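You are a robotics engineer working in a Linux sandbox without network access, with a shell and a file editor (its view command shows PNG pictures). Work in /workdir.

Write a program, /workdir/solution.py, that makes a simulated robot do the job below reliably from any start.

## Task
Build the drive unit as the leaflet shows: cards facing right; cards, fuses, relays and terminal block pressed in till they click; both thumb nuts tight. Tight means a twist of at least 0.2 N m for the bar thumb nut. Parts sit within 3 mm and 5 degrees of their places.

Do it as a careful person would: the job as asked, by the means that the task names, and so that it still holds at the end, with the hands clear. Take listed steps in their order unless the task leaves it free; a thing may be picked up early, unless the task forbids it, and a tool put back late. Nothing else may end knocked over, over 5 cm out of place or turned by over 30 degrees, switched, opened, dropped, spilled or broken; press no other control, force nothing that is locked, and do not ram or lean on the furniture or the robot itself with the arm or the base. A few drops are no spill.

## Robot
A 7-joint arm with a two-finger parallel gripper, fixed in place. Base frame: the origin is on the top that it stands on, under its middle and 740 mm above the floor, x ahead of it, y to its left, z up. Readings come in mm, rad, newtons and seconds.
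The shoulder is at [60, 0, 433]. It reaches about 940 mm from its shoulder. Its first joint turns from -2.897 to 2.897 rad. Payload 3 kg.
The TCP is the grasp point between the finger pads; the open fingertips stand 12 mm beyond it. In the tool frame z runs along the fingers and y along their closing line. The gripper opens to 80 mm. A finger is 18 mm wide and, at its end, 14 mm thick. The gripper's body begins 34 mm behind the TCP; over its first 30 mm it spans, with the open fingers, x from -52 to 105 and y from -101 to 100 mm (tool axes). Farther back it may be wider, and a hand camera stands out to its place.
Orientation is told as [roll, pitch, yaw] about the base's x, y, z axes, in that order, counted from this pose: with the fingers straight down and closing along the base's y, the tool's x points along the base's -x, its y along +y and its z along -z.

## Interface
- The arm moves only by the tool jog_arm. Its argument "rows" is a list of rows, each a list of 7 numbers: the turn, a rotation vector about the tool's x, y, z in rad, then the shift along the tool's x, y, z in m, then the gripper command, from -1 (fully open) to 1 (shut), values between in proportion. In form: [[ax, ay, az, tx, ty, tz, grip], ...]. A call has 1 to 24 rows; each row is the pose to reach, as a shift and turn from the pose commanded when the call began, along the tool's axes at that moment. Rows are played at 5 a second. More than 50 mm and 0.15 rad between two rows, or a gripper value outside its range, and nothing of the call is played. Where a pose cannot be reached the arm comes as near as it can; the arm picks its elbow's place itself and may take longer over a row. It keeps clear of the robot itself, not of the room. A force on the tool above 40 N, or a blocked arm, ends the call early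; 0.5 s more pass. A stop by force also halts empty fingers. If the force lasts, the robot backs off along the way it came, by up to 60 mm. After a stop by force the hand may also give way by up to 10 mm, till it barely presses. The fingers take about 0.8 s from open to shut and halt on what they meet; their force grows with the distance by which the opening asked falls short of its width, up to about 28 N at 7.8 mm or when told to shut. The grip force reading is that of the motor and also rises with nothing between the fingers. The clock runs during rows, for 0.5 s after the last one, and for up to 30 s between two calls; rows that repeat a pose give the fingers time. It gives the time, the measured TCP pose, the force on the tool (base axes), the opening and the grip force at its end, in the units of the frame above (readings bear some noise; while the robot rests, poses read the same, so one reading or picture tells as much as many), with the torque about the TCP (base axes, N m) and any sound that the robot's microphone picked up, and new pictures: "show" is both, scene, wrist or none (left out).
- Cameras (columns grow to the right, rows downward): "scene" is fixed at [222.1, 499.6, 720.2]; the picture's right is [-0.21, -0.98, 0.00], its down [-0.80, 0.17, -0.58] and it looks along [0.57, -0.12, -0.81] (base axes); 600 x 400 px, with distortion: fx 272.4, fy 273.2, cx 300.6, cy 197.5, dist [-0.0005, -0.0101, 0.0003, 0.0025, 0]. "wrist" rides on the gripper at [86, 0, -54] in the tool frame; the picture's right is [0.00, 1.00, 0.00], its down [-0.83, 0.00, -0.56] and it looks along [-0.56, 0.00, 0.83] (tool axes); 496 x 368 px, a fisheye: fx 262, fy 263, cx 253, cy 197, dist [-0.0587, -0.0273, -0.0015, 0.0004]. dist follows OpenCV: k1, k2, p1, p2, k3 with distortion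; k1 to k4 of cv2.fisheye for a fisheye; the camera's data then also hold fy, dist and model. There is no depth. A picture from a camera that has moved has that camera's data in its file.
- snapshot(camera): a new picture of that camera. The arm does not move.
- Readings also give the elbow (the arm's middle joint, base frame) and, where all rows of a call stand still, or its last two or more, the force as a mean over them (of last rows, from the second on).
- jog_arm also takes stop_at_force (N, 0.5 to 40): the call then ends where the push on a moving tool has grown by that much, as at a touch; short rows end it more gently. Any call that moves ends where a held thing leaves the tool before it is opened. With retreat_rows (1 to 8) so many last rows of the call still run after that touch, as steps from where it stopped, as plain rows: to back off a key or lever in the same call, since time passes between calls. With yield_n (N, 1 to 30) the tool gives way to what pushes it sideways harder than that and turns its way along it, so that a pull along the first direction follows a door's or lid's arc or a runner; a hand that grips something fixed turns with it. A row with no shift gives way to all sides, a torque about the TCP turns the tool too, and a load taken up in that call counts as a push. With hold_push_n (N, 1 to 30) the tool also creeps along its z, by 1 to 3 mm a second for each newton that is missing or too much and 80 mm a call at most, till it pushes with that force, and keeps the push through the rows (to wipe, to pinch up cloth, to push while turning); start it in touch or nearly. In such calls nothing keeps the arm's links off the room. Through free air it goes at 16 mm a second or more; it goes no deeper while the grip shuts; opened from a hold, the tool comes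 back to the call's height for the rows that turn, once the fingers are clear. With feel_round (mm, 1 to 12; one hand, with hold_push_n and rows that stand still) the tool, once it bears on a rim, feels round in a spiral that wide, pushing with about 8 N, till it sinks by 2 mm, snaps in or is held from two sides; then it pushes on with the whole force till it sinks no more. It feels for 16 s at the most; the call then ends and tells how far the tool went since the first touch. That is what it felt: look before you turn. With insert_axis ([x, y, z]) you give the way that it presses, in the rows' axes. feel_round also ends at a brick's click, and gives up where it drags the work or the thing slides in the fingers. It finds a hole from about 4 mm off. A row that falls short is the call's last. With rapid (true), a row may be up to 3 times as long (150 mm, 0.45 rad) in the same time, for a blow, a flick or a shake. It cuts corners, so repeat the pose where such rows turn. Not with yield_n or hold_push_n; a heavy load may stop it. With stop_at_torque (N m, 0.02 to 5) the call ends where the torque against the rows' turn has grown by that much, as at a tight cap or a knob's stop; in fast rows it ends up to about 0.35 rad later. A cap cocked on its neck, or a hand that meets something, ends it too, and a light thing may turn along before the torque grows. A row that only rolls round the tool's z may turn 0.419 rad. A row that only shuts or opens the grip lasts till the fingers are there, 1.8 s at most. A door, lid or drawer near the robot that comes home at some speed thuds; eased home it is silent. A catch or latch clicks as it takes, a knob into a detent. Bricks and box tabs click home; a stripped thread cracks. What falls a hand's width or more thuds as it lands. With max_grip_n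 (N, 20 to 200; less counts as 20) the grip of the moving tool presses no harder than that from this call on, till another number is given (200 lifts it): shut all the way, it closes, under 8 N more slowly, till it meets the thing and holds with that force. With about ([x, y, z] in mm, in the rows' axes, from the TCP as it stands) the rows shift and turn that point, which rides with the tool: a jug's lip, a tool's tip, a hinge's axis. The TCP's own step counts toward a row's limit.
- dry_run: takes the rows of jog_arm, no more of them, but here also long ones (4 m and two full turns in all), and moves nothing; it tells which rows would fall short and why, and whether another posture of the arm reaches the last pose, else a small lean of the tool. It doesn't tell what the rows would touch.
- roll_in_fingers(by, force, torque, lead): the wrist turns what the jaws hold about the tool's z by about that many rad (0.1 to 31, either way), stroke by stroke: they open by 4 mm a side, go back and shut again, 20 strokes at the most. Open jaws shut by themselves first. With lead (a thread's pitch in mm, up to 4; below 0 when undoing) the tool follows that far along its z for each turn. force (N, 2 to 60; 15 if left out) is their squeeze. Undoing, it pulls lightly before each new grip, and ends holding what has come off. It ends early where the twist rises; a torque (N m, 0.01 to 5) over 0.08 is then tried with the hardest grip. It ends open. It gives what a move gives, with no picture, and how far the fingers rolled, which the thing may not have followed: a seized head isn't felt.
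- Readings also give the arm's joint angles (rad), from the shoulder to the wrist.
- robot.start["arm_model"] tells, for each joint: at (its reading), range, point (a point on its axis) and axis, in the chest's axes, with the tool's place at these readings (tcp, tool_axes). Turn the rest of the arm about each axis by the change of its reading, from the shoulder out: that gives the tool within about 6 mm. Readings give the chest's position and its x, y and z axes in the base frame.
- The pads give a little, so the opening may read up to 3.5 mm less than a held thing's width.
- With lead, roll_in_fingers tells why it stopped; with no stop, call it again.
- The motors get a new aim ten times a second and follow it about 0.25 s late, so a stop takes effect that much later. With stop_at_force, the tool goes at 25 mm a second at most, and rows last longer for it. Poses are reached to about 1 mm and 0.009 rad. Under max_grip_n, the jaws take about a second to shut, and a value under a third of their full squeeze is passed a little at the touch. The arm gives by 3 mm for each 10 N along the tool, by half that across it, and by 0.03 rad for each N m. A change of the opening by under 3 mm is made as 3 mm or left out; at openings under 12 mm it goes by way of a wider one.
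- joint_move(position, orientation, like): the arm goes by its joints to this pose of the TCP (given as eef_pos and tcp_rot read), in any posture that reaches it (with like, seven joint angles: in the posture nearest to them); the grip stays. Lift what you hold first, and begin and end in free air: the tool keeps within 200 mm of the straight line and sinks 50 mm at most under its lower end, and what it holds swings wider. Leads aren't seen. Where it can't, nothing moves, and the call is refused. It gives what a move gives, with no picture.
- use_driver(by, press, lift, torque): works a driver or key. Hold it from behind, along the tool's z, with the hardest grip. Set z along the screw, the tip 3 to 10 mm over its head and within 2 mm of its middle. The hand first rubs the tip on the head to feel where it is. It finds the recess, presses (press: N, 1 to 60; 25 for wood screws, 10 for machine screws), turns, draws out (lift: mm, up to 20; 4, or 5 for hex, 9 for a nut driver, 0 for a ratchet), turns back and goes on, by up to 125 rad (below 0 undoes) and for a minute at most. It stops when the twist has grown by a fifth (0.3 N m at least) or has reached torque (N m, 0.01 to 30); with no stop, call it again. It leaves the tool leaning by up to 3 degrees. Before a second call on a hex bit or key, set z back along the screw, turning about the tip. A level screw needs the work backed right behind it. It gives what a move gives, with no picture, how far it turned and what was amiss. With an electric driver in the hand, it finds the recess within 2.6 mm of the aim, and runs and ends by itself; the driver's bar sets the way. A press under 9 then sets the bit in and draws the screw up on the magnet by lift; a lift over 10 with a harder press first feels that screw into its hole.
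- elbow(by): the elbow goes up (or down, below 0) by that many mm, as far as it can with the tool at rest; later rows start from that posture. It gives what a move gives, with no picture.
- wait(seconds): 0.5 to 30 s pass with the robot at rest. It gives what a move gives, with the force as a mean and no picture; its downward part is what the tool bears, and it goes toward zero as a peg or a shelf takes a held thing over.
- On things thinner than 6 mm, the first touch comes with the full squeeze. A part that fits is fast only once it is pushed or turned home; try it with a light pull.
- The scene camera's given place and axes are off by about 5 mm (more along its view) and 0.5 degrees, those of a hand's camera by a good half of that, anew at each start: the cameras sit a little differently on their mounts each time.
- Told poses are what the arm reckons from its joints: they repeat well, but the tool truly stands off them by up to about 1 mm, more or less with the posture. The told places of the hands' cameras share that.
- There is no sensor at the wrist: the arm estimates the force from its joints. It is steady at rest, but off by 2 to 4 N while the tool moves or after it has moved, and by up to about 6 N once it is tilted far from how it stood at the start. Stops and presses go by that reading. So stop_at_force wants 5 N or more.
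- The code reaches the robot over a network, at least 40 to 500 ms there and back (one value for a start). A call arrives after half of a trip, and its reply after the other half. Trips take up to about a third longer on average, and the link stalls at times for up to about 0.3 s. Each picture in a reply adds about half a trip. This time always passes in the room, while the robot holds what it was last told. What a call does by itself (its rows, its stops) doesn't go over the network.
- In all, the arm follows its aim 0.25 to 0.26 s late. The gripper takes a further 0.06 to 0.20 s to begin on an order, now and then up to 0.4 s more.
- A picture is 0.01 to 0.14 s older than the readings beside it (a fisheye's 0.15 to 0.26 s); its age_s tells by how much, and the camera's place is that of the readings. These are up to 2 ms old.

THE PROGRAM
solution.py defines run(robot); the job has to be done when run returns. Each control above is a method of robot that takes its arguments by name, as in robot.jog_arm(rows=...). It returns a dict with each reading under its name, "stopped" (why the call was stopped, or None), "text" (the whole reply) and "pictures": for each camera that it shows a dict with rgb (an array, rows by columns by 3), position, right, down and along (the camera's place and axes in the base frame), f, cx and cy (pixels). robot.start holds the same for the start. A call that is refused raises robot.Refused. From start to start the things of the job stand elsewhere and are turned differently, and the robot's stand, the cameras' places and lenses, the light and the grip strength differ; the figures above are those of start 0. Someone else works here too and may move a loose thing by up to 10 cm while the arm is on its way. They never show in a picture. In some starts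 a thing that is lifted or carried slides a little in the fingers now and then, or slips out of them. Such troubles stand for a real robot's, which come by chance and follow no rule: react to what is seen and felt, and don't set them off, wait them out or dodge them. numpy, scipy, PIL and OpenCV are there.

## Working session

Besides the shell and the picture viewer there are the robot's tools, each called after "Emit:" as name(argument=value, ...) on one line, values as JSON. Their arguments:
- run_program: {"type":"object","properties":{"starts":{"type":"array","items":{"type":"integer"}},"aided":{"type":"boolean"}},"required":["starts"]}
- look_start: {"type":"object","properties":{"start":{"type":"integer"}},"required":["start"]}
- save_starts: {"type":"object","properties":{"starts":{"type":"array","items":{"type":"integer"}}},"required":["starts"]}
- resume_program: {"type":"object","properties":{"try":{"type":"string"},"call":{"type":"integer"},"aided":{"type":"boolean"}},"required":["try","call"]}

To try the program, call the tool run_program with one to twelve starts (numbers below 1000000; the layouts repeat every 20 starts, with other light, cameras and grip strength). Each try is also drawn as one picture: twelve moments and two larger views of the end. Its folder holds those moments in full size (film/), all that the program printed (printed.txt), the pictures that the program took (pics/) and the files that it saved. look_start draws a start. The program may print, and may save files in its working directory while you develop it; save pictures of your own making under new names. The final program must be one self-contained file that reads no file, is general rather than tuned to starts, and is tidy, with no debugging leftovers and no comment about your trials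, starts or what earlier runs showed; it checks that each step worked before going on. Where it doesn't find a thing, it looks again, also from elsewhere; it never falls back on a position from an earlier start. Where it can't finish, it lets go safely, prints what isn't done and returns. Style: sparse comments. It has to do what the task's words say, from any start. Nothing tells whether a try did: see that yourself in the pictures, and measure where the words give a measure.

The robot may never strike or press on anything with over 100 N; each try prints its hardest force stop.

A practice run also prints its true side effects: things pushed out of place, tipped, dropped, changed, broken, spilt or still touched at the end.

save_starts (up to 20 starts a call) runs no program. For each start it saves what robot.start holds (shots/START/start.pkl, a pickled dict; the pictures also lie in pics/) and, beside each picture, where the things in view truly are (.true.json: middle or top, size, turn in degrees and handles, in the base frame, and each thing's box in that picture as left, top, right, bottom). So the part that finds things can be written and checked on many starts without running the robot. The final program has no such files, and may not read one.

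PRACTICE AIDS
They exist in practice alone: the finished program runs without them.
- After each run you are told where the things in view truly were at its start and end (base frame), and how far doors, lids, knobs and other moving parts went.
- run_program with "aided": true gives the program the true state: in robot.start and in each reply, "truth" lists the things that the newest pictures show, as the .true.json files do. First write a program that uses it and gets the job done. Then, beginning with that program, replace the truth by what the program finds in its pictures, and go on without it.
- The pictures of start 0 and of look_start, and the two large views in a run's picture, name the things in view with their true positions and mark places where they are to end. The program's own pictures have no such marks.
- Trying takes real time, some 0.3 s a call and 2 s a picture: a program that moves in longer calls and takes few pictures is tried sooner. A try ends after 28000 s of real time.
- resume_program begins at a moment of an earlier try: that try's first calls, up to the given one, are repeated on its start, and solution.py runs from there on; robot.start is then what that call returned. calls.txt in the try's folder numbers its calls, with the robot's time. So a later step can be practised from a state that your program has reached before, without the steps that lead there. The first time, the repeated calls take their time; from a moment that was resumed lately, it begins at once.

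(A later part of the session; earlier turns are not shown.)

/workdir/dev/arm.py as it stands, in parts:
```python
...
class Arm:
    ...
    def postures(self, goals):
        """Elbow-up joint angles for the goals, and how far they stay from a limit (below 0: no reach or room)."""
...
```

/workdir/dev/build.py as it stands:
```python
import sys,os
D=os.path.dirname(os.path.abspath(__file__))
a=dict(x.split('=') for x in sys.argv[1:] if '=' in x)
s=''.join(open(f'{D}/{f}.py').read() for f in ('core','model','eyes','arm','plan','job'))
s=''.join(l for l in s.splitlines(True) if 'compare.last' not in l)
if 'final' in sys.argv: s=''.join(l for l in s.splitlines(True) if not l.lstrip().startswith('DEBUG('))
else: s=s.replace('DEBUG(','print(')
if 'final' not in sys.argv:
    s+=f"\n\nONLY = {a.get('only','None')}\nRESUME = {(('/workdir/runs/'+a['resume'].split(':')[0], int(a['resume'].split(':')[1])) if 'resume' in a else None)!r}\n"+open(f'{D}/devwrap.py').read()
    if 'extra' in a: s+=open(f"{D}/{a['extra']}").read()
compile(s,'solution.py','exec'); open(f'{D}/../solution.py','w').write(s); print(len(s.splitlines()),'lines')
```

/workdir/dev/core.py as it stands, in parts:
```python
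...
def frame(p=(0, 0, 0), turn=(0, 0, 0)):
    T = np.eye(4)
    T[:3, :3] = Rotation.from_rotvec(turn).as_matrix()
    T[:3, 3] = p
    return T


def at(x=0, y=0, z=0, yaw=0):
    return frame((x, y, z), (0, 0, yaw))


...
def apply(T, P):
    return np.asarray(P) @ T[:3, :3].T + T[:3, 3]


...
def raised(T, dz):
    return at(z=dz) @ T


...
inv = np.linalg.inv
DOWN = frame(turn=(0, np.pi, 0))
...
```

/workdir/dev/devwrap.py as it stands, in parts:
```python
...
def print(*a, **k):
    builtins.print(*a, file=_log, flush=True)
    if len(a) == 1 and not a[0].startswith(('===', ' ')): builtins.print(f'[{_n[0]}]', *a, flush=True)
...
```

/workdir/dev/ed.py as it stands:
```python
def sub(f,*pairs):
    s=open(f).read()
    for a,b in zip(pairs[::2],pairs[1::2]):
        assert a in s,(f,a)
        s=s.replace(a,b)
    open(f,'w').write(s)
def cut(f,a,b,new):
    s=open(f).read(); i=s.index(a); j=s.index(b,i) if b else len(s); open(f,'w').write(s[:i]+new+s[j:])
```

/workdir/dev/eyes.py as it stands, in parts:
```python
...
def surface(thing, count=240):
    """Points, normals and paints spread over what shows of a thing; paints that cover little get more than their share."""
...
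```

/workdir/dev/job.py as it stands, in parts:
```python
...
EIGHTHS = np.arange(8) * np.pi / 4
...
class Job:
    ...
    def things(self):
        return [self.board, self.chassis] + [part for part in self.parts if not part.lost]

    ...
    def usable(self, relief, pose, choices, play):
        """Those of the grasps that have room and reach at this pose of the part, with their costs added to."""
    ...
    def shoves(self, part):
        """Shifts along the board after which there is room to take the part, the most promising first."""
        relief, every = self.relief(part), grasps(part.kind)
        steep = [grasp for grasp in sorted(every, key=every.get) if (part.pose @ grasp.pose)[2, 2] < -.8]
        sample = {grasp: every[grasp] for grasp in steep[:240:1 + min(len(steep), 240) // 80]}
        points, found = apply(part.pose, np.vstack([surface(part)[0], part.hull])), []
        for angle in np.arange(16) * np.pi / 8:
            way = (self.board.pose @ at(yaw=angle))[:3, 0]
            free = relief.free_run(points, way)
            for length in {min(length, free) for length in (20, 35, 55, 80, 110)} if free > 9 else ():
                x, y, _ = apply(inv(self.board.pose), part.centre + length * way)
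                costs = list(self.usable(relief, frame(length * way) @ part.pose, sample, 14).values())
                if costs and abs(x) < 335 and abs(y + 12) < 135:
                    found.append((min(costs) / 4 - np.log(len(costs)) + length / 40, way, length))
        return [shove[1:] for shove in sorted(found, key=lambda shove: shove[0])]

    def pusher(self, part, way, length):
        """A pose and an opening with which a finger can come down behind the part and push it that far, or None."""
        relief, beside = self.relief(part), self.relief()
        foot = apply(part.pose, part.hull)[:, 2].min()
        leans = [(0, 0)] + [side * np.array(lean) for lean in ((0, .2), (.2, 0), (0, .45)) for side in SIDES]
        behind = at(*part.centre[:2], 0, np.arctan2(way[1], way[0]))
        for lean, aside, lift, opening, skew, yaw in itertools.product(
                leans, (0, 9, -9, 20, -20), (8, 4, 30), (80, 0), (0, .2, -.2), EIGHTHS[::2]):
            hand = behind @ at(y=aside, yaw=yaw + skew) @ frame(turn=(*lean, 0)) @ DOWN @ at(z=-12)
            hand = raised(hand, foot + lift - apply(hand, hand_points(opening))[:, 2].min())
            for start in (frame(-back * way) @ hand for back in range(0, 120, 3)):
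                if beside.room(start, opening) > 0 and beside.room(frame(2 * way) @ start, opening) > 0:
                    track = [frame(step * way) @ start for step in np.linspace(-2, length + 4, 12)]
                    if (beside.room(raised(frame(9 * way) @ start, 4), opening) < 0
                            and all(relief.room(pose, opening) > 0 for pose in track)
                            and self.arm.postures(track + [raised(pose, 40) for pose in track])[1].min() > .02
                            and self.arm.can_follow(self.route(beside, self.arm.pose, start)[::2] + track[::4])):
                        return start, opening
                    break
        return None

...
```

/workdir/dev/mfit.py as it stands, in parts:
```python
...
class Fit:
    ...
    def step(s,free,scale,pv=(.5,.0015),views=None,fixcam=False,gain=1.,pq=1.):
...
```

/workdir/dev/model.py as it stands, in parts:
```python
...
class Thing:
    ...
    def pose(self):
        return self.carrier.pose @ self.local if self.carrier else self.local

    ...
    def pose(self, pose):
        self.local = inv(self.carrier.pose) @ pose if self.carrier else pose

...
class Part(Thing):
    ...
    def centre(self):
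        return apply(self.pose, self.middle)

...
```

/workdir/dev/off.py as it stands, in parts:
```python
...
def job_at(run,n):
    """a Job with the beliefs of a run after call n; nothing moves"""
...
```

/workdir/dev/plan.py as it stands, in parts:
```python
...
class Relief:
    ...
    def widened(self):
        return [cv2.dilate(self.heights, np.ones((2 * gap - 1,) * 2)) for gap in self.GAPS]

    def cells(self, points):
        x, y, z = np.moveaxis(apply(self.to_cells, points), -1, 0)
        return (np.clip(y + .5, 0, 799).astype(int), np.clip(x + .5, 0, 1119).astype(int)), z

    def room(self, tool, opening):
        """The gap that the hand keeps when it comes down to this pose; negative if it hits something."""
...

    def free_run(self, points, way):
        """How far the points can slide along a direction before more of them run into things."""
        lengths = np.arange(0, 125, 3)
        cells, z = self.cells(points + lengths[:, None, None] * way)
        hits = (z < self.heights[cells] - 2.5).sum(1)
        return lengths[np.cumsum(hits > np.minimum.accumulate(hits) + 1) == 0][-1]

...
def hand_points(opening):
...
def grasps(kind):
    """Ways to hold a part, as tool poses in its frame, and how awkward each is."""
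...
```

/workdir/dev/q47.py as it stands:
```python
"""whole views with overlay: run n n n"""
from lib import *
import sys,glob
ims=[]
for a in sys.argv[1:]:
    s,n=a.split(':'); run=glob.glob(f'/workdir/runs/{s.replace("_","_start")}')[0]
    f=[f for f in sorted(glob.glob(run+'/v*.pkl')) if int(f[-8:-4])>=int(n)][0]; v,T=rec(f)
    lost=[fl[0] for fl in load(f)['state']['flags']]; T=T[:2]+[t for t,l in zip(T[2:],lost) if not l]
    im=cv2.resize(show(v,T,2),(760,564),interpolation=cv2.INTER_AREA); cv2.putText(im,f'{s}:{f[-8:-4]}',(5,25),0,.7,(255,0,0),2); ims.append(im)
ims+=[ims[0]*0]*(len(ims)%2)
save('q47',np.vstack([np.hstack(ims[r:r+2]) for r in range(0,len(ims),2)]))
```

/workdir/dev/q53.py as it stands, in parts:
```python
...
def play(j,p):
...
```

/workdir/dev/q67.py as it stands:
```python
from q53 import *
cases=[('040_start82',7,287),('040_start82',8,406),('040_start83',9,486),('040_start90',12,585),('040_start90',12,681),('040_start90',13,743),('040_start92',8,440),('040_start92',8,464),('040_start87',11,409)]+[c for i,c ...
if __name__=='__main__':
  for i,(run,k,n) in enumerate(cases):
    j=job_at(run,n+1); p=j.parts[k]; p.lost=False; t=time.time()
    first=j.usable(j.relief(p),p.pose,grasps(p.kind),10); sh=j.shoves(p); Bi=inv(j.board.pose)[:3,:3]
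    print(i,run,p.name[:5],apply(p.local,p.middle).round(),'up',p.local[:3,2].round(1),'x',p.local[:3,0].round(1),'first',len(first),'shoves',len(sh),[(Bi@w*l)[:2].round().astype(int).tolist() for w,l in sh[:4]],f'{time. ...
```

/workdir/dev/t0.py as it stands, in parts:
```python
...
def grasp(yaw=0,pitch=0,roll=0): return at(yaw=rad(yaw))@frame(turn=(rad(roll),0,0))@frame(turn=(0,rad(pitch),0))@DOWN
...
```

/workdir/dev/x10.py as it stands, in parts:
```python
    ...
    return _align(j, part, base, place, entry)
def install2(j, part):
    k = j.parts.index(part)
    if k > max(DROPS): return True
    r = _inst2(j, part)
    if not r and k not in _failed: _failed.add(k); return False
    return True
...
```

```bash
cd /workdir/dev; export OMP_NUM_THREADS=1 OPENBLAS_NUM_THREADS=1; grep -n "^HOLDERS\|^SLOTS\|^STUDS\|^FLOOR\|^DECK\|^STANCES" -A1 model.py core.py eyes.py | cut -c1-170; sed -n 23,36p model.py | cut -c1-150; cat > q68.py <<'E'
from q67 import *
for i in (4,6,8,13,14,5):
    run,k,n=cases[i]
    j=job_at(run,n+1); part=j.parts[k]; part.lost=False
    relief, every = j.relief(part), grasps(part.kind)
    steep = [grasp for grasp in sorted(every, key=every.get) if (part.pose @ grasp.pose)[2, 2] < -.8]
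    sample = {grasp: every[grasp] for grasp in steep[:240:1 + min(len(steep), 240) // 80]}
    points=apply(part.pose, np.vstack([surface(part)[0], part.hull]))
    out=[]
    for a in range(16):
        way=(j.board.pose @ at(yaw=a*np.pi/8))[:3,0]; free=relief.free_run(points,way)
        out.append(f"{a*22.5:.0f}:{free}/"+','.join(str(len(j.usable(relief,frame(l*way)@part.pose,sample,14))) for l in (20,35,55,80,110)))
    print(i,len(steep),len(sample),'low',apply(part.local,part.hull)[:,2].min().round(),' '.join(out))
E
python3 q68.py; python3 q47.py 040_90:679 040_92:438 039_92:321 039_88:408
```

```text
model.py:5:FLOOR = 8.0
model.py:6:DECK = 18.6
model.py:7:SLOTS = [-105 + 27 * k for k in range(6)]
model.py:8:STUDS = [(-133, 18), (58, 18)]
model.py:9:HOLDERS = [(-315, 58), (-263, 58), (-315, -57), (-211, 58), (-263, -57), (-211, -57)]
model.py-10-SIDES = (-1, 1)
model.py:11:STANCES = [frame(turn=np.radians((x, y, 0))) for x, y in ((0, 0), (90, 0), (-90, 0), (0, 90), (0, -90), (180, 0))]
model.py-12-
def chassis_solids():
    solids = [block(0, 0, 295.7, 155.5, (11.6, 15.6), 'steel'), block(0, 0, 287.8, 149.8, (15.6, DECK), 'deck')]
    solids += [block(-37.5, 18 + 39 * j, 159, 3.3, (DECK, 63.8), 'steel') for j in SIDES]
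    ends = [-115.7] + [x + 1.25 * i for x in SLOTS for i in SIDES] + [40.7]
    solids += [Solid(ends[k:k + 2], span(18 + 32.7 * j, 5.7), (DECK, 61.6), 'beige')
               for k in range(0, 14, 2) for j in SIDES]
    solids += [block(x + 2.9 * i, 18, 3.1, 52, (DECK, 25.8), 'black') for x in SLOTS for i in SIDES]
    for x, y in STUDS:
        solids += [disc(x, y, 12.1, (DECK, 92), 'steel'), disc(x, y, 5.4, (92, 110.5), 'steel')]
    solids += [pocket(x, -56, 23, 29.4, 2.7, (DECK, 25.4), 'black') for x in (12, 56)]
    solids += [pocket(110, -56, 38, 15.9, 2.7, (DECK, 27.6), 'green'),
               pocket(130, 30, 17.7, 52.7, 2.5, (DECK, 34.6), 'steel'),
               disc(92, 40, 39.3, (DECK, 32.2), 'beige', [disc(92, 40, 31.2, (DECK, 32.2))])]
    for x in (-105, -45):
4 174 58 low 5.0 0:0/0,0,0,0,0 22:0/0,0,0,0,0 45:0/0,0,0,0,0 68:0/0,0,0,0,0 90:9/0,0,0,0,1 112:27/0,0,0,2,2 135:12/0,0,0,2,4 158:9/0,0,0,0,2 180:3/2,2,2,4,4 202:3/2,9,13,11,12 225:6/6,16,19,16,22 248:9/6,14,19,21,23 270:18/2,10,12,24,27 292:3/0,0,6,14,23 315:0/0,0,0,4,15 338:0/0,0,0,0,0
6 192 64 low 8.0 0:3/0,0,0,0,0 22:6/0,0,0,7,0 45:0/0,0,0,0,0 68:0/0,0,0,0,0 90:0/0,0,3,0,0 112:0/0,3,5,6,0 135:0/0,3,3,0,0 158:0/0,2,3,0,1 180:0/0,2,3,0,4 202:0/0,2,0,0,0 225:0/0,0,1,0,0 248:0/0,2,0,0,0 270:0/0,0,0,0,0 292:0/0,0,0,0,29 315:0/0,0,3,0,0 338:3/0,0,0,0,11
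8 142 71 low 9.0 0:6/0,0,0,0,0 22:9/0,0,0,0,0 45:12/0,0,0,0,0 68:3/0,0,0,0,0 90:3/0,0,0,0,0 112:3/0,0,0,0,0 135:0/0,0,2,0,0 158:0/0,0,0,0,0 180:0/0,0,0,0,0 202:3/0,0,0,0,0 225:3/0,2,4,10,21 248:0/0,4,20,40,42 270:0/0,6,20,34,39 292:21/0,4,13,2,25 315:12/0,3,10,7,2 338:9/0,0,1,6,15
13 192 64 low 16.0 0:0/0,0,0,0,0 22:0/0,0,0,0,0 45:0/0,0,0,0,0 68:6/0,0,0,0,0 90:24/0,0,0,0,0 112:84/0,0,0,0,0 135:9/0,0,0,3,12 158:33/0,0,3,3,11 180:6/0,0,1,0,0 202:6/0,0,0,1,0 225:6/0,0,0,0,1 248:0/0,0,0,0,11 270:0/0,0,0,0,25 292:0/0,0,0,0,32 315:0/0,0,0,0,0 338:0/0,0,0,0,0
14 152 76 low 6.0 0:3/0,0,0,0,0 22:3/0,0,0,4,11 45:3/0,0,0,0,4 68:6/0,0,0,0,0 90:6/0,0,0,2,0 112:0/0,0,3,3,0 135:0/0,2,0,0,0 158:0/0,5,0,0,2 180:0/0,5,0,0,2 202:0/0,0,0,0,0 225:0/0,0,0,0,0 248:0/0,0,0,0,0 270:6/0,0,0,0,0 292:6/0,0,0,0,0 315:3/0,0,0,0,4 338:3/0,0,0,0,0
5 0 0 low 7.0 0:123/0,0,0,0,0 22:9/0,0,0,0,0 45:3/0,0,0,0,0 68:3/0,0,0,0,0 90:3/0,0,0,0,0 112:3/0,0,0,0,0 135:3/0,0,0,0,0 158:9/0,0,0,0,0 180:93/0,0,0,0,0 202:36/0,0,0,0,0 225:24/0,0,0,0,0 248:24/0,0,0,0,0 270:24/0,0,0,0,0 292:18/0,0,0,0,0 315:24/0,0,0,0,0 338:48/0,0,0,0,0
```

View /workdir/pics/q47.png

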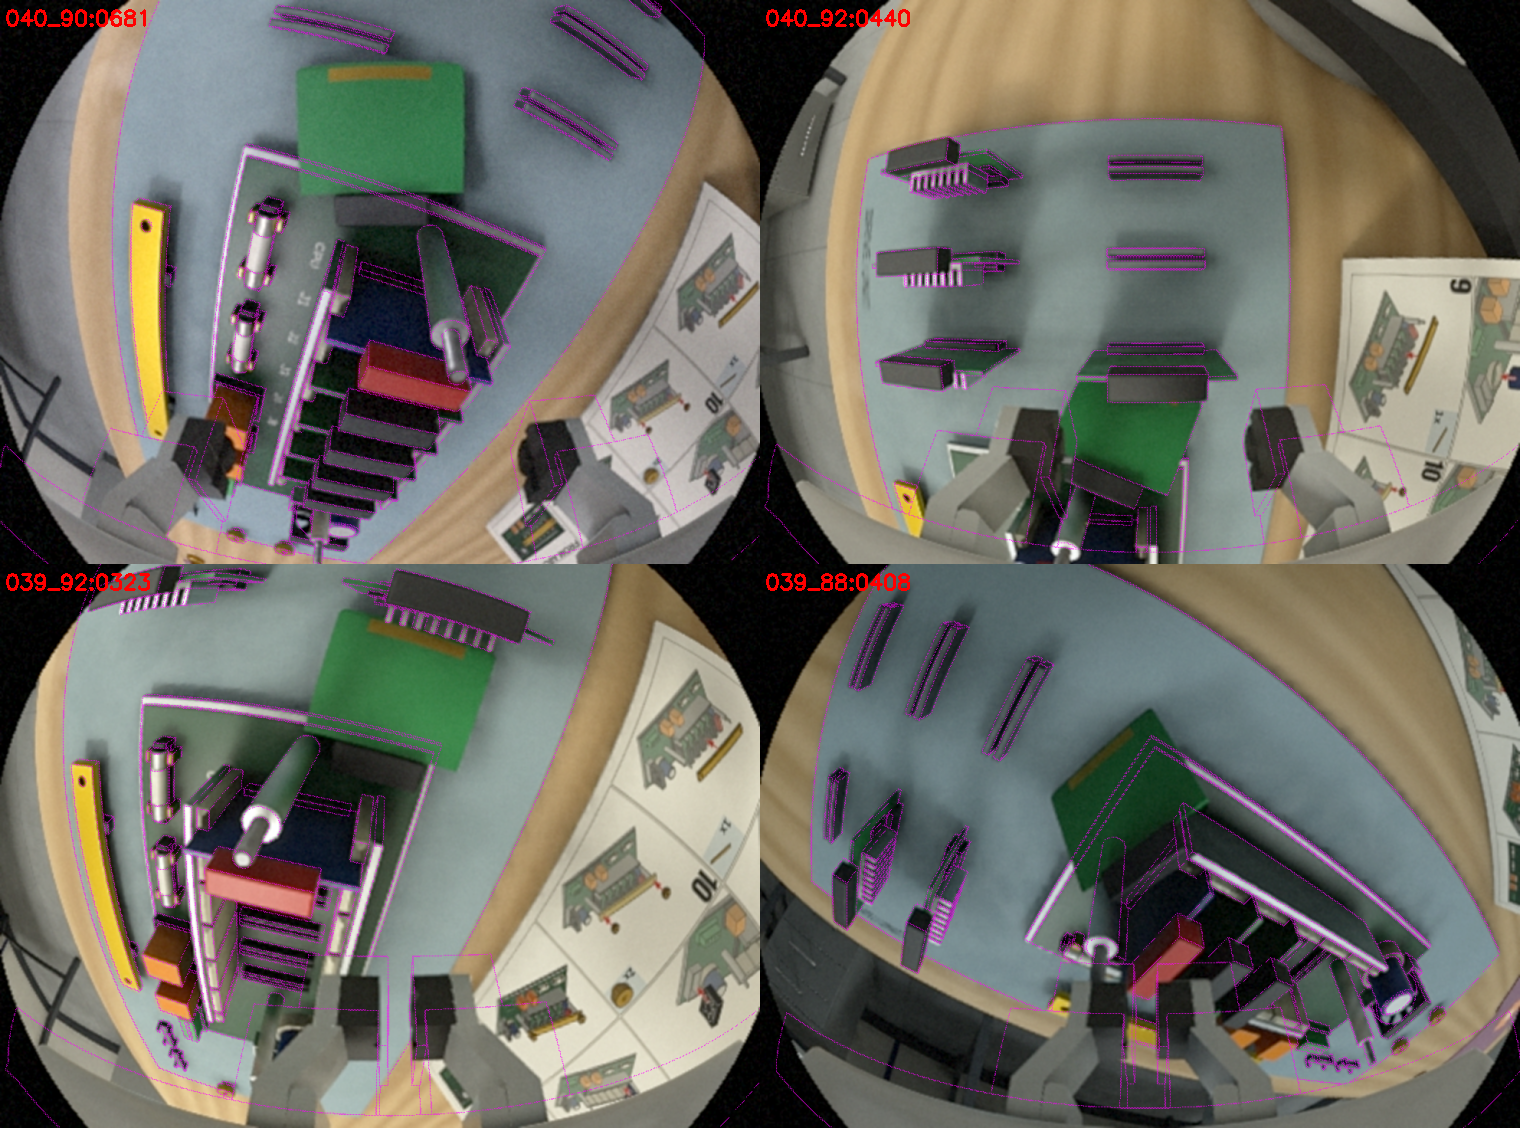

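```bash
cd /workdir/dev; export OMP_NUM_THREADS=1 OPENBLAS_NUM_THREADS=1; python3 - <<'E'
from ed import *
sub('plan.py','''    def free_run(self, points, way):
        """How far the points can slide along a direction before more of them run into things."""''','''    def free_run(self, points, way, step):
        """How far the points can slide along a direction before more of them run into things higher than the step."""''',
"self.heights[cells] - 2.5).sum(1)","self.heights[cells] - step).sum(1)")
sub('job.py','''        """Shifts along the board after which there is room to take the part, the most promising first."""''',
'''        """Shifts after which there is room to take the part, or that tip it off an edge; the most promising first."""''',
'''            free = relief.free_run(points, way)
            for length in {min(length, free) for length in (20, 35, 55, 80, 110)} if free > 9 else ():
''','''            runs = [relief.free_run(points, way, step) for step in (2.5, 9)]
            for length in {min(length, free) for length in (20, 35, 55, 80, 110) for free in runs if free > 9}:
''','''                costs = list(self.usable(relief, frame(length * way) @ part.pose, sample, 14).values())
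''','''                costs = list(self.usable(relief, frame(length * way) @ part.pose, sample, 14).values())
                costs = costs if sample else [np.ptp(points @ way)]
''',"+ length / 40, way, length))","+ length / 40 + 2 * (length > runs[0]), way, length))",
"(8, 4, 30)","(8, 4, 15, 30)")
E
cat > q69.py <<'E'
from q67 import *
for i in map(int,sys.argv[1:]):
    run,k,n=cases[i]; j=job_at(run,n+1); p=j.parts[k]; p.lost=False; t=time.time()
    print(i,run,p.name[:5],apply(p.local,p.middle).round(),*play(j,p),f'{time.time()-t:.0f}s',sep=' | ',flush=True)
E
(timeout 500 python3 q69.py 4 5 13 11 0 > o0.txt 2>&1 &  timeout 500 python3 q69.py 8 6 14 3 12 > o1.txt 2>&1; wait); cat o0.txt o1.txt | sed 's/\. / /g; s/\.\]/]/g; s/  */ /g' | cut -c1-420
```

```text
4 | 040_start90 | axis | [-167 -19 18] | shove [-20 0 0] | pick [-60 90 0] w14 | down [-160 -130 17] up [ 0.7 -0.7 0 ] x [ 0 -0 -1] | pick [ -0 0 -46] w40 | down [-266 58 44] up [0 0 1] x [-1 0 0] | pick [180 0 22] w40 | OK | 46s
8 | 040_start87 | axis | [-165 -38 20] | STUCK | 5s
6 | 040_start92 | axis | [-166 40 25] | STUCK | 1s
14 | 039_start92 | axis | [-162 52 18] | STUCK | 1s
3 | 040_start90 | axis | [-158 -40 24] | shove [ -0 -80 -0] | pick [110 -90 0] w14 | down [-150 -130 17] up [1 0 0] x [ 0 0 -1] | pick [ -0 0 -55] w40 | down [-266 58 44] up [0 0 1] x [-1 0 0] | pick [180 0 22] w40 | OK | 25s
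12 | 039_start85 | axis | [-249 46 25] | shove [-25 25 -0] | pick [ -0 0 105] w40 | down [-150 -130 17] up [-1 0 0] x [0 0 1] | pick [-100 -90 0] w14 | down [-240 -130 17] up [0.7 0.7 0 ] x [-0 -0 1] | pick [-100 -90 0] w14 | down [-150 -130 17] up [-1 0 0] x [0 0 1] | pick [-100 -90 0] w14 | down [-240 -130 17] up [0.7 0.7 0 ] x [-0 -0 1] | pick [-100 -90 0] w14 | down [-150 -130 17] up [-1 0 0] x [0 0 1] | pick [-1
```

```bash
cd /workdir/dev; export OMP_NUM_THREADS=1 OPENBLAS_NUM_THREADS=1; cat > q70.py <<'E'
from q67 import *
for i in map(int,sys.argv[1:]):
    run,k,n=cases[i]; j=job_at(run,n+1); p=j.parts[k]; p.lost=False; Bi=inv(j.board.pose)
    if k<13:
        for o in j.parts[:13]:
            if o is not p: o.carrier,o.local,o.lost=j.chassis,o.seat,False
    sh=j.shoves(p); print(i,len(sh))
    for w,l in sh[:6]:
        t=time.time(); r=j.pusher(p,w,l); print('  ',(Bi[:3,:3]@w*l)[:2].round(),r and (apply(Bi,r[0][:3,3]).round(),r[1]),f'{time.time()-t:.0f}s',flush=True)
E
(timeout 200 python3 q70.py 5 > o0.txt 2>&1 &  timeout 200 python3 q70.py 8 6 14 13 > o1.txt 2>&1; wait); cat o0.txt o1.txt
```

```text
5 47
   [ -0. -20.] None 39s
   [ -0. -24.] None 39s
   [ -0. -35.] None 38s
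   [ -0. -55.] None 38s
   [ -8. -18.] None 36s
8 15
   [-21. -51.] (array([-173.,  -35.,   36.]), 80) 3s
   [-23. -55.] (array([-173.,  -35.,   36.]), 80) 3s
   [ -0. -55.] (array([-164.,  -38.,   29.]), 80) 0s
   [-31. -74.] (array([-173.,  -35.,   36.]), 80) 3s
   [ -0. -35.] (array([-164.,  -38.,   29.]), 80) 0s
   [ -42. -102.] (array([-173.,  -35.,   36.]), 80) 3s
6 0
14 15
   [-25.  25.] None 40s
   [-25.  10.] None 41s
   [-25.  25.] None 40s
   [-24.   0.] (array([-63.,  74.,  35.]), 80) 16s
   [-25. -10.] (array([-162.,   53.,   35.]), 80) 6s
   [ 0. 35.] (array([-184.,   -6.,   28.]), 0) 9s
```

```bash
cd /workdir/dev; export OMP_NUM_THREADS=1 OPENBLAS_NUM_THREADS=1; cat > q71.py <<'E'
from q67 import *
run,k,n=cases[5]; j=job_at(run,n+1); part=j.parts[k]; part.lost=False; Bi=inv(j.board.pose)
way=j.board.pose[:3,:3]@(0,-1,0); length=20
relief, beside = j.relief(part), j.relief()
foot = apply(part.pose, part.hull)[:, 2].min(); print(foot, apply(part.local,part.hull).min(0),apply(part.local,part.hull).max(0), j.board.pose[2,3])
behind = at(*part.centre[:2], 0, np.arctan2(way[1], way[0]))
for aside,lift,yaw in itertools.product((0,-20,20),(15,),EIGHTHS[::2]):
    opening=0
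    hand = behind @ at(y=aside, yaw=yaw) @ DOWN @ at(z=-12)
    hand = raised(hand, foot + lift - apply(hand, hand_points(opening))[:, 2].min())
    for back in range(0,120,3):
        start=frame(-back * way) @ hand
        if beside.room(start, opening) > 0 and beside.room(frame(2 * way) @ start, opening) > 0:
            track = [frame(step * way) @ start for step in np.linspace(-2, length + 4, 12)]
            print(aside,lift,round(np.degrees(yaw)),back,beside.room(raised(frame(9 * way) @ start, 4), opening),[relief.room(p, opening) for p in track],j.arm.postures(track)[1].min().round(2)); break
    else:
        s=frame(-15*way)@hand; P=apply(s,hand_points(0)); c,z=beside.cells(P); bad=z<=beside.widened[0][c]+1.5; print(aside,lift,round(np.degrees(yaw)),'none',apply(Bi,P[bad]).min(0).round(),apply(Bi,P[bad]).max(0).round())
E
python3 q71.py
```

```text
7.093811497695423 [-112.25  -95.07    7.43] [100.59 -83.19  29.54] -0.3055304217533474
0 15 0 none [-30. -74.  22.] [21. 31. 92.]
0 15 90 none [-29. -91.  22.] [ 9. 27. 93.]
0 15 180 none [ -2. -74.  22.] [ 21. -64.  54.]
0 15 270 none [-29. -91.  22.] [ 9. 27. 93.]
-20 15 0 none [-50. -65.  22.] [-2. 31. 92.]
-20 15 90 none [-49. -91.  22.] [-17.  27.  92.]
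-20 15 180 none [-33. -65.  22.] [-28. -65.  29.]
-20 15 270 none [-49. -91.  22.] [-17.  27.  92.]
20 15 0 none [ -3. -74.  22.] [26. 31. 92.]
20 15 90 none [ -3. -91.  22.] [23. 27. 89.]
20 15 180 none [ -1. -74.  22.] [ 26. -64.  54.]
20 15 270 none [ -3. -91.  22.] [23. 27. 89.]
```

```bash
cd /workdir/dev; export OMP_NUM_THREADS=1 OPENBLAS_NUM_THREADS=1; python3 - <<'E'
from ed import *
sub('job.py','''"""Shifts after which there is room to take the part, or that tip it off an edge; the most promising first."""''','''"""Shifts along the board after which there is room to take the part, the most promising first."""''',
'''                costs = costs if sample else [np.ptp(points @ way)]
''','')
s=open('x10.py').read()
s=s[:s.index('def install2')]+'''Job.align = align
_run2 = run
def run(robot):
    global DROPS
    import zlib
    r = np.random.default_rng(zlib.crc32(robot.start['pictures']['scene']['rgb'].tobytes()))
    DROPS = {int(k): r.uniform(30, 100) for k in 7 + r.choice(6, 3, replace=False)}
    _run2(robot)
'''
open('x11.py','w').write(s)
E
python3 build.py only=[7,8,9,10,11,12] extra=x11.py; cd ..; python3 -c "import solution"
```

```text
1897 lines
```

Emit:
run_program(starts=[81,82,85,86,92,94], aided=true)

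```text
start 81: the program ran to its end; ended at 1238 s after 616 calls; force stops 0; side effects: none; picture: runs/041_start81/film.png
truly, at the start (base frame, mm): smoothing capacitor middle [571.0, 434.0, 32.0], turned 45.0 degrees; cooling fan middle [624.0, 487.0, 33.0], turned 45.0 degrees; card clamp bar middle [576.0, 139.0, 20.0], turned 45.0 degrees; cartridge fuse middle [705.0, 292.0, 21.0], turned 45.0 degrees; cartridge fuse middle [751.0, 338.0, 21.0], turned 45.0 degrees; brake relay middle [659.0, 331.0, 26.0], turned 45.0 degrees; brake relay middle [701.0, 373.0, 26.0], turned 45.0 degrees; terminal block middle [627.0, 391.0, 20.0], turned 45.0 degrees; processor card middle [225.0, 45.0, 44.0], turned 45.0 degrees; axis driver card middle [264.0, 84.0, 44.0], turned 45.0 degrees; axis driver card middle [301.0, 121.0, 44.0], turned 45.0 degrees; axis driver card middle [308.0, -34.0, 44.0], turned 45.0 degrees; axis driver card middle [345.0, 3.0, 44.0], turned 45.0 degrees; axis driver card middle [382.0, 40.0, 44.0], turned 45.0 degrees; bar thumb nut middle [744.0, 416.0, 16.0], turned 45.0 degrees; bar thumb nut middle [698.0, 462.0, 16.0], turned 45.0 degrees
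truly, at the end (base frame, mm): smoothing capacitor middle [571.0, 434.0, 32.0], turned 45.0 degrees; cooling fan middle [624.0, 487.0, 33.0], turned 45.0 degrees; card clamp bar middle [576.0, 139.0, 20.0], turned 45.0 degrees; cartridge fuse middle [705.0, 292.0, 21.0], turned 45.0 degrees; cartridge fuse middle [751.0, 338.0, 21.0], turned 45.0 degrees; brake relay middle [659.0, 331.0, 26.0], turned 45.0 degrees; brake relay middle [701.0, 374.0, 26.0], turned 45.0 degrees; terminal block middle [627.0, 391.0, 20.0], turned 45.0 degrees; processor card middle [223.0, 44.0, 44.0], turned -135.0 degrees; axis driver card middle [422.0, 186.0, 55.0], turned 45.0 degrees; axis driver card middle [460.0, 224.0, 55.0], turned 45.0 degrees; axis driver card middle [441.0, 206.0, 55.0], turned 45.0 degrees; axis driver card middle [480.0, 244.0, 56.0], turned 45.0 degrees; axis driver card middle [499.0, 263.0, 55.0], turned 45.0 degrees; bar thumb nut middle [744.0, 416.0, 16.0], turned 45.0 degrees; bar thumb nut middle [698.0, 462.0, 16.0], turned 45.0 degrees
[23] DROP 7 processor card at row 4 of 13 far 63
[23] processor card: it slipped out of the fingers
[67] processor card: there is no way to take it
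[84] processor card: it was not found
[87] FAILED 7
[134] DROP 9 axis card at row 4 of 15 far 68
[134] axis card: it slipped out of the fingers
[255] axis card: a pose was out of reach
[293] DROP 10 axis card at row 3 of 12 far 42
[293] axis card: it slipped out of the fingers
solution.py:1682: UserWarning: Gimbal lock detected. Setting third angle to zero since it is not possible to uniquely determine all angles.
  return (any(leads_on(spot) and self.shift_to(part, spot, first) for spot in beds)
[597] processor card: it was not found
[613] processor card: it was not found
[616] FAILED 7
[616] Stopped, as a part could not be fitted. Not fitted: processor card, clamp bar, thumb nut, thumb nut.
[616] END real 1839s cpu 389s

start 82: the program ran to its end; ended at 3782 s after 1700 calls; force stops 1, the hardest at 40 N; side effects: none; picture: runs/041_start82/film.png
truly, at the start (base frame, mm): smoothing capacitor middle [535.0, 469.0, 32.0], turned 45.0 degrees; cooling fan middle [588.0, 522.0, 33.0], turned 45.0 degrees; card clamp bar middle [540.0, 174.0, 20.0], turned 45.0 degrees; cartridge fuse middle [670.0, 328.0, 21.0], turned 45.0 degrees; cartridge fuse middle [716.0, 373.0, 21.0], turned 45.0 degrees; brake relay middle [624.0, 366.0, 26.0], turned 45.0 degrees; brake relay middle [666.0, 409.0, 26.0], turned 45.0 degrees; terminal block middle [592.0, 427.0, 20.0], turned 45.0 degrees; processor card middle [189.0, 81.0, 44.0], turned 45.0 degrees; axis driver card middle [229.0, 120.0, 44.0], turned 45.0 degrees; axis driver card middle [265.0, 157.0, 44.0], turned 45.0 degrees; axis driver card middle [273.0, 2.0, 44.0], turned 45.0 degrees; axis driver card middle [310.0, 38.0, 44.0], turned 45.0 degrees; axis driver card middle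 [347.0, 75.0, 44.0], turned 45.0 degrees; bar thumb nut middle [708.0, 451.0, 16.0], turned 45.0 degrees; bar thumb nut middle [662.0, 497.0, 16.0], turned 45.0 degrees
truly, at the end (base frame, mm): smoothing capacitor middle [535.0, 469.0, 32.0], turned 45.0 degrees; cooling fan middle [588.0, 522.0, 33.0], turned 45.0 degrees; card clamp bar middle [542.0, 177.0, 20.0], turned 46.0 degrees; cartridge fuse middle [669.0, 328.0, 21.0], turned 45.0 degrees; cartridge fuse middle [715.0, 374.0, 21.0], turned 45.0 degrees; brake relay middle [624.0, 366.0, 26.0], turned 45.0 degrees; brake relay middle [666.0, 409.0, 26.0], turned 45.0 degrees; terminal block middle [592.0, 427.0, 20.0], turned 45.0 degrees; processor card middle [366.0, 200.0, 55.0], turned 45.0 degrees; axis driver card middle [387.0, 222.0, 55.0], turned 45.0 degrees; axis driver card middle [192.0, 83.0, 44.0], turned 45.0 degrees; axis driver card middle [406.0, 241.0, 55.0], turned 45.0 degrees; axis driver card middle [463.0, 298.0, 55.0], turned 45.0 degrees; axis driver card middle [444.0, 279.0, 55.0], turned 45.0 degrees; bar thumb nut middle [708.0, 451.0, 16.0], turned 45.0 degrees; bar thumb nut middle [662.0, 497.0, 16.0], turned 45.0 degrees
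5 far 23
[132] axis card: it slipped out of the fingers
[156] DROP 11 axis card at row 3 of 9 far 42
[156] axis card: it slipped out of the fingers
[170] axis card: it is not where it was
[187] axis card: it is not where it was
[201] axis card: the hand touched something
[214] axis card: the hand touched something
[226] axis card: the hand touched something
[238] axis card: the hand touched something
[251] axis card: the hand touched something
[263] axis card: the hand touched something
[274] axis card: the hand touched something
[289] axis card: the hand touched something
[300] axis card: the hand touched something
[313] axis card: the hand touched something
[325] axis card: the hand touched something
[333] FAILED 9
[376] axis card: there is no way to take it
solution.py:1682: UserWarning: Gimbal lock detected. Setting third angle to zero since it is not possible to uniquely determine all angles.
  return (any(leads_on(spot) and self.shift_to(part, spot, first) for spot in beds)
[395] axis card: the hand touched something
[406] axis card: the hand touched something
[429] axis card: it slipped out of the fingers
[441] axis card: there is no way to take it
[445] FAILED 10
[456] axis card: it did not go down
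[473] axis card: it is not where it was
[487] axis card: it is not where it was
[500] axis card: it is not where it was
[553] axis card: it slipped out of the fingers
[606] axis card: the hand touched something
[619] axis card: the hand touched something
[632] axis card: the hand touched something
[645] axis card: the hand touched something
[657] axis card: the hand touched something
[670] axis card: the hand touched something
[681] axis card: the hand touched something
[694] axis card: the hand touched something
[705] axis card: the hand touched something
[711] FAILED 11
[736] axis card: there is no way to take it
[753] axis card: there is no way to take it
[756] FAILED 12
[911] axis card: it was not found
[942] axis card: it was not found
[945] FAILED 10
[1201] axis card: it is not where it was
[1245] axis card: the hand touched something
[1284] axis card: it slipped out of the fingers
[1305] axis card: the hand met something
[1352] axis card: the hand touched something
[1462] axis card: it did not go down
[1524] axis card: it did not go down
[1582] axis card: it did not go down
[1621] axis card: it is not where it was
[1700] Stopped, as a part could not be fitted. Not fitted: axis card, clamp bar, thumb nut, thumb nut.
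[1700] END real 6269s cpu 2076s

start 85: the program ran to its end; ended at 962 s after 486 calls; force stops 0; side effects: none; picture: runs/041_start85/film.png
truly, at the start (base frame, mm): smoothing capacitor middle [710.0, -97.0, 32.0], turned 0.0 degrees; cooling fan middle [785.0, -97.0, 33.0], turned 0.0 degrees; card clamp bar middle [505.0, -309.0, 20.0], turned 0.0 degrees; cartridge fuse middle [705.0, -292.0, 21.0], turned 0.0 degrees; cartridge fuse middle [770.0, -292.0, 21.0], turned 0.0 degrees; brake relay middle [700.0, -232.0, 26.0], turned 0.0 degrees; brake relay middle [760.0, -232.0, 26.0], turned 0.0 degrees; terminal block middle [720.0, -167.0, 20.0], turned 0.0 degrees; processor card middle [191.0, -127.0, 44.0], turned 0.0 degrees; axis driver card middle [246.0, -127.0, 44.0], turned 0.0 degrees; axis driver card middle [298.0, -127.0, 44.0], turned 0.0 degrees; axis driver card middle [194.0, -242.0, 44.0], turned 0.0 degrees; axis driver card middle [246.0, -242.0, 44.0], turned 0.0 degrees; axis driver card middle [298.0, -242.0, 44.0], turned 0.0 degrees; bar thumb nut middle [820.0, -232.0, 16.0], turned 0.0 degrees; bar thumb nut middle [820.0, -167.0, 16.0], turned 0.0 degrees
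truly, at the end (base frame, mm): smoothing capacitor middle [710.0, -97.0, 32.0], turned 0.0 degrees; cooling fan middle [785.0, -97.0, 33.0], turned 0.0 degrees; card clamp bar middle [505.0, -309.0, 20.0], turned 0.0 degrees; cartridge fuse middle [705.0, -292.0, 21.0], turned 0.0 degrees; cartridge fuse middle [770.0, -292.0, 21.0], turned 0.0 degrees; brake relay middle [700.0, -232.0, 26.0], turned 0.0 degrees; brake relay middle [760.0, -232.0, 26.0], turned 0.0 degrees; terminal block middle [720.0, -167.0, 20.0], turned 0.0 degrees; processor card middle [400.0, -167.0, 55.0], turned 0.0 degrees; axis driver card middle [430.0, -167.0, 55.0], turned 0.0 degrees; axis driver card middle [484.0, -167.0, 55.0], turned 0.0 degrees; axis driver card middle [457.0, -167.0, 55.0], turned 0.0 degrees; axis driver card middle [511.0, -167.0, 55.0], turned 0.0 degrees; axis driver card middle [538.0, -167.0, 55.0], turned 0.0 degrees; bar thumb nut middle [820.0, -232.0, 16.0], turned 0.0 degrees; bar thumb nut middle [820.0, -167.0, 16.0], turned 0.0 degrees
[60] DROP 8 axis card at row 3 of 12 far 40
[60] axis card: it slipped out of the fingers
[72] axis card: there is no way to take it
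[83] axis card: there is no way to take it
[87] FAILED 8
[99] DROP 9 axis card at row 5 of 15 far 91
[99] axis card: it slipped out of the fingers
[195] DROP 11 axis card at row 4 of 15 far 68
[195] axis card: it slipped out of the fingers
solution.py:1682: UserWarning: Gimbal lock detected. Setting third angle to zero since it is not possible to uniquely determine all angles.
  return (any(leads_on(spot) and self.shift_to(part, spot, first) for spot in beds)
[486] The drive unit is built.
[486] END real 1299s cpu 277s

start 86: the program ran to its end; ended at 1057 s after 503 calls; force stops 0; side effects: none; picture: runs/041_start86/film.png
truly, at the start (base frame, mm): smoothing capacitor middle [571.0, 434.0, 32.0], turned 45.0 degrees; cooling fan middle [624.0, 487.0, 33.0], turned 45.0 degrees; card clamp bar middle [576.0, 139.0, 20.0], turned 45.0 degrees; cartridge fuse middle [705.0, 292.0, 21.0], turned 45.0 degrees; cartridge fuse middle [751.0, 338.0, 21.0], turned 45.0 degrees; brake relay middle [659.0, 331.0, 26.0], turned 45.0 degrees; brake relay middle [701.0, 373.0, 26.0], turned 45.0 degrees; terminal block middle [627.0, 391.0, 20.0], turned 45.0 degrees; processor card middle [225.0, 45.0, 44.0], turned 45.0 degrees; axis driver card middle [264.0, 84.0, 44.0], turned 45.0 degrees; axis driver card middle [301.0, 121.0, 44.0], turned 45.0 degrees; axis driver card middle [308.0, -34.0, 44.0], turned 45.0 degrees; axis driver card middle [345.0, 3.0, 44.0], turned 45.0 degrees; axis driver card middle [382.0, 40.0, 44.0], turned 45.0 degrees; bar thumb nut middle [744.0, 416.0, 16.0], turned 45.0 degrees; bar thumb nut middle [698.0, 462.0, 16.0], turned 45.0 degrees
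truly, at the end (base frame, mm): smoothing capacitor middle [571.0, 434.0, 32.0], turned 45.0 degrees; cooling fan middle [624.0, 487.0, 33.0], turned 45.0 degrees; card clamp bar middle [575.0, 139.0, 20.0], turned 45.0 degrees; cartridge fuse middle [705.0, 292.0, 21.0], turned 45.0 degrees; cartridge fuse middle [751.0, 338.0, 21.0], turned 45.0 degrees; brake relay middle [659.0, 331.0, 26.0], turned 45.0 degrees; brake relay middle [702.0, 374.0, 26.0], turned 45.0 degrees; terminal block middle [627.0, 391.0, 20.0], turned 45.0 degrees; processor card middle [211.0, 18.0, 17.0], turned -135.0 degrees; axis driver card middle [422.0, 186.0, 55.0], turned 45.0 degrees; axis driver card middle [460.0, 224.0, 55.0], turned 45.0 degrees; axis driver card middle [442.0, 205.0, 56.0], turned 45.0 degrees; axis driver card middle [479.0, 243.0, 55.0], turned 45.0 degrees; axis driver card middle [499.0, 263.0, 55.0], turned 45.0 degrees; bar thumb nut middle [744.0, 416.0, 16.0], turned 45.0 degrees; bar thumb nut middle [698.0, 462.0, 16.0], turned 45.0 degrees
[23] DROP 7 processor card at row 3 of 13 far 42
[23] processor card: it slipped out of the fingers
[41] processor card: it was not found
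[65] processor card: it was not found
[68] FAILED 7
[119] DROP 9 axis card at row 3 of 15 far 45
[119] axis card: it slipped out of the fingers
[177] DROP 10 axis card at row 5 of 12 far 84
[177] axis card: it slipped out of the fingers
solution.py:1682: UserWarning: Gimbal lock detected. Setting third angle to zero since it is not possible to uniquely determine all angles.
  return (any(leads_on(spot) and self.shift_to(part, spot, first) for spot in beds)
[288] axis card: it is not where it was
[483] processor card: it was not found
[500] processor card: it was not found
[503] FAILED 7
[503] Stopped, as a part could not be fitted. Not fitted: processor card, clamp bar, thumb nut, thumb nut.
[503] END real 1475s cpu 278s

start 92: the program ran to its end; ended at 820 s after 325 calls; force stops 0; side effects: none; picture: runs/041_start92/film.png
truly, at the start (base frame, mm): smoothing capacitor middle [606.0, 398.0, 32.0], turned 45.0 degrees; cooling fan middle [659.0, 451.0, 33.0], turned 45.0 degrees; card clamp bar middle [611.0, 103.0, 20.0], turned 45.0 degrees; cartridge fuse middle [740.0, 257.0, 21.0], turned 45.0 degrees; cartridge fuse middle [786.0, 303.0, 21.0], turned 45.0 degrees; brake relay middle [694.0, 296.0, 26.0], turned 45.0 degrees; brake relay middle [737.0, 338.0, 26.0], turned 45.0 degrees; terminal block middle [662.0, 356.0, 20.0], turned 45.0 degrees; processor card middle [260.0, 10.0, 44.0], turned 45.0 degrees; axis driver card middle [299.0, 49.0, 44.0], turned 45.0 degrees; axis driver card middle [336.0, 86.0, 44.0], turned 45.0 degrees; axis driver card middle [344.0, -69.0, 44.0], turned 45.0 degrees; axis driver card middle [381.0, -32.0, 44.0], turned 45.0 degrees; axis driver card middle [417.0, 5.0, 44.0], turned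 45.0 degrees; bar thumb nut middle [779.0, 381.0, 16.0], turned 45.0 degrees; bar thumb nut middle [733.0, 427.0, 16.0], turned 45.0 degrees
truly, at the end (base frame, mm): smoothing capacitor middle [606.0, 398.0, 32.0], turned 45.0 degrees; cooling fan middle [659.0, 451.0, 33.0], turned 45.0 degrees; card clamp bar middle [611.0, 103.0, 20.0], turned 45.0 degrees; cartridge fuse middle [740.0, 257.0, 21.0], turned 45.0 degrees; cartridge fuse middle [786.0, 303.0, 21.0], turned 45.0 degrees; brake relay middle [694.0, 296.0, 26.0], turned 45.0 degrees; brake relay middle [737.0, 338.0, 26.0], turned 45.0 degrees; terminal block middle [663.0, 356.0, 20.0], turned 45.0 degrees; processor card middle [437.0, 130.0, 55.0], turned 45.0 degrees; axis driver card middle [397.0, 74.0, 24.0], turned 44.0 degrees; axis driver card middle [496.0, 189.0, 55.0], turned 45.0 degrees; axis driver card middle [477.0, 170.0, 55.0], turned 45.0 degrees; axis driver card middle [515.0, 208.0, 55.0], turned 45.0 degrees; axis driver card middle [445.0, 87.0, 54.0], turned 26.0 degrees; bar thumb nut middle [779.0, 381.0, 16.0], turned 45.0 degrees; drive unit chassis middle [523.0, 191.0, 60.0], turned 45.0 degrees
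[63] DROP 8 axis card at row 5 of 12 far 83
[63] axis card: it slipped out of the fingers
[75] axis card: there is no way to take it
[86] axis card: there is no way to take it
[90] FAILED 8
[102] DROP 9 axis card at row 2 of 15 far 23
[102] axis card: it slipped out of the fingers
[232] DROP 12 axis card at row 3 of 15 far 42
[232] axis card: it slipped out of the fingers
[253] axis card: there is no way to take it
[264] axis card: there is no way to take it
[268] FAILED 12
[277] axis card: there is no way to take it
[288] axis card: there is no way to take it
[292] FAILED 8
[310] axis card: there is no way to take it
[321] axis card: there is no way to take it
[325] FAILED 12
[325] Stopped, as a part could not be fitted. Not fitted: axis card, axis card, clamp bar, thumb nut, thumb nut.
[325] END real 2301s cpu 1407s

start 94: the program ran to its end; ended at 955 s after 453 calls; force stops 0; side effects: none; picture: runs/041_start94/film.png
truly, at the start (base frame, mm): smoothing capacitor middle [710.0, -97.0, 32.0], turned 0.0 degrees; cooling fan middle [785.0, -97.0, 33.0], turned 0.0 degrees; card clamp bar middle [505.0, -309.0, 20.0], turned 0.0 degrees; cartridge fuse middle [705.0, -292.0, 21.0], turned 0.0 degrees; cartridge fuse middle [770.0, -292.0, 21.0], turned 0.0 degrees; brake relay middle [700.0, -232.0, 26.0], turned 0.0 degrees; brake relay middle [760.0, -232.0, 26.0], turned 0.0 degrees; terminal block middle [720.0, -167.0, 20.0], turned 0.0 degrees; processor card middle [191.0, -127.0, 44.0], turned 0.0 degrees; axis driver card middle [246.0, -127.0, 44.0], turned 0.0 degrees; axis driver card middle [298.0, -127.0, 44.0], turned 0.0 degrees; axis driver card middle [194.0, -242.0, 44.0], turned 0.0 degrees; axis driver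 card middle [246.0, -242.0, 44.0], turned 0.0 degrees; axis driver card middle [298.0, -242.0, 44.0], turned 0.0 degrees; bar thumb nut middle [820.0, -232.0, 16.0], turned 0.0 degrees; bar thumb nut middle [820.0, -167.0, 16.0], turned 0.0 degrees
truly, at the end (base frame, mm): cooling fan middle [785.0, -97.0, 33.0], turned 0.0 degrees; card clamp bar middle [505.0, -309.0, 20.0], turned 0.0 degrees; cartridge fuse middle [705.0, -292.0, 21.0], turned 0.0 degrees; cartridge fuse middle [770.0, -292.0, 21.0], turned 0.0 degrees; brake relay middle [700.0, -232.0, 26.0], turned 0.0 degrees; brake relay middle [760.0, -232.0, 26.0], turned 0.0 degrees; terminal block middle [720.0, -167.0, 20.0], turned 0.0 degrees; processor card middle [400.0, -167.0, 55.0], turned 0.0 degrees; axis driver card middle [430.0, -167.0, 55.0], turned 0.0 degrees; axis driver card middle [484.0, -167.0, 55.0], turned 0.0 degrees; axis driver card middle [457.0, -167.0, 55.0], turned 0.0 degrees; axis driver card middle [511.0, -167.0, 55.0], turned 0.0 degrees; axis driver card middle [538.0, -167.0, 55.0], turned 0.0 degrees; bar thumb nut middle [820.0, -232.0, 16.0], turned 0.0 degrees; bar thumb nut middle [820.0, -167.0, 16.0], turned 0.0 degrees; drive unit chassis middle [505.0, -185.0, 60.0], turned 0.0 degrees
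[23] DROP 7 processor card at row 5 of 13 far 85
[23] processor card: it slipped out of the fingers
[118] DROP 9 axis card at row 5 of 15 far 90
[118] axis card: it slipped out of the fingers
[253] axis card: the fingers did not close on it
[264] axis card: the fingers did not close on it
[275] axis card: the fingers did not close on it
[286] axis card: the fingers did not close on it
[291] axis card: it is not where it was
[299] axis card: it is not where it was
solution.py:1682: UserWarning: Gimbal lock detected. Setting third angle to zero since it is not possible to uniquely determine all angles.
  return (any(leads_on(spot) and self.shift_to(part, spot, first) for spot in beds)
[327] DROP 12 axis card at row 5 of 21 far 37
[327] axis card: it slipped out of the fingers
[453] The drive unit is built.
[453] END real 1350s cpu 261s
```

```bash
cd /workdir/dev; python3 build.py final; cd ..; python3 -c "import solution; print('ok')"; awk 'length>125' solution.py | wc -l; grep -cE "DEBUG|truth|open\(|pickle" solution.py; cp solution.py dev/old/final_042.py
```

```text
1770 lines
ok
0
0
```

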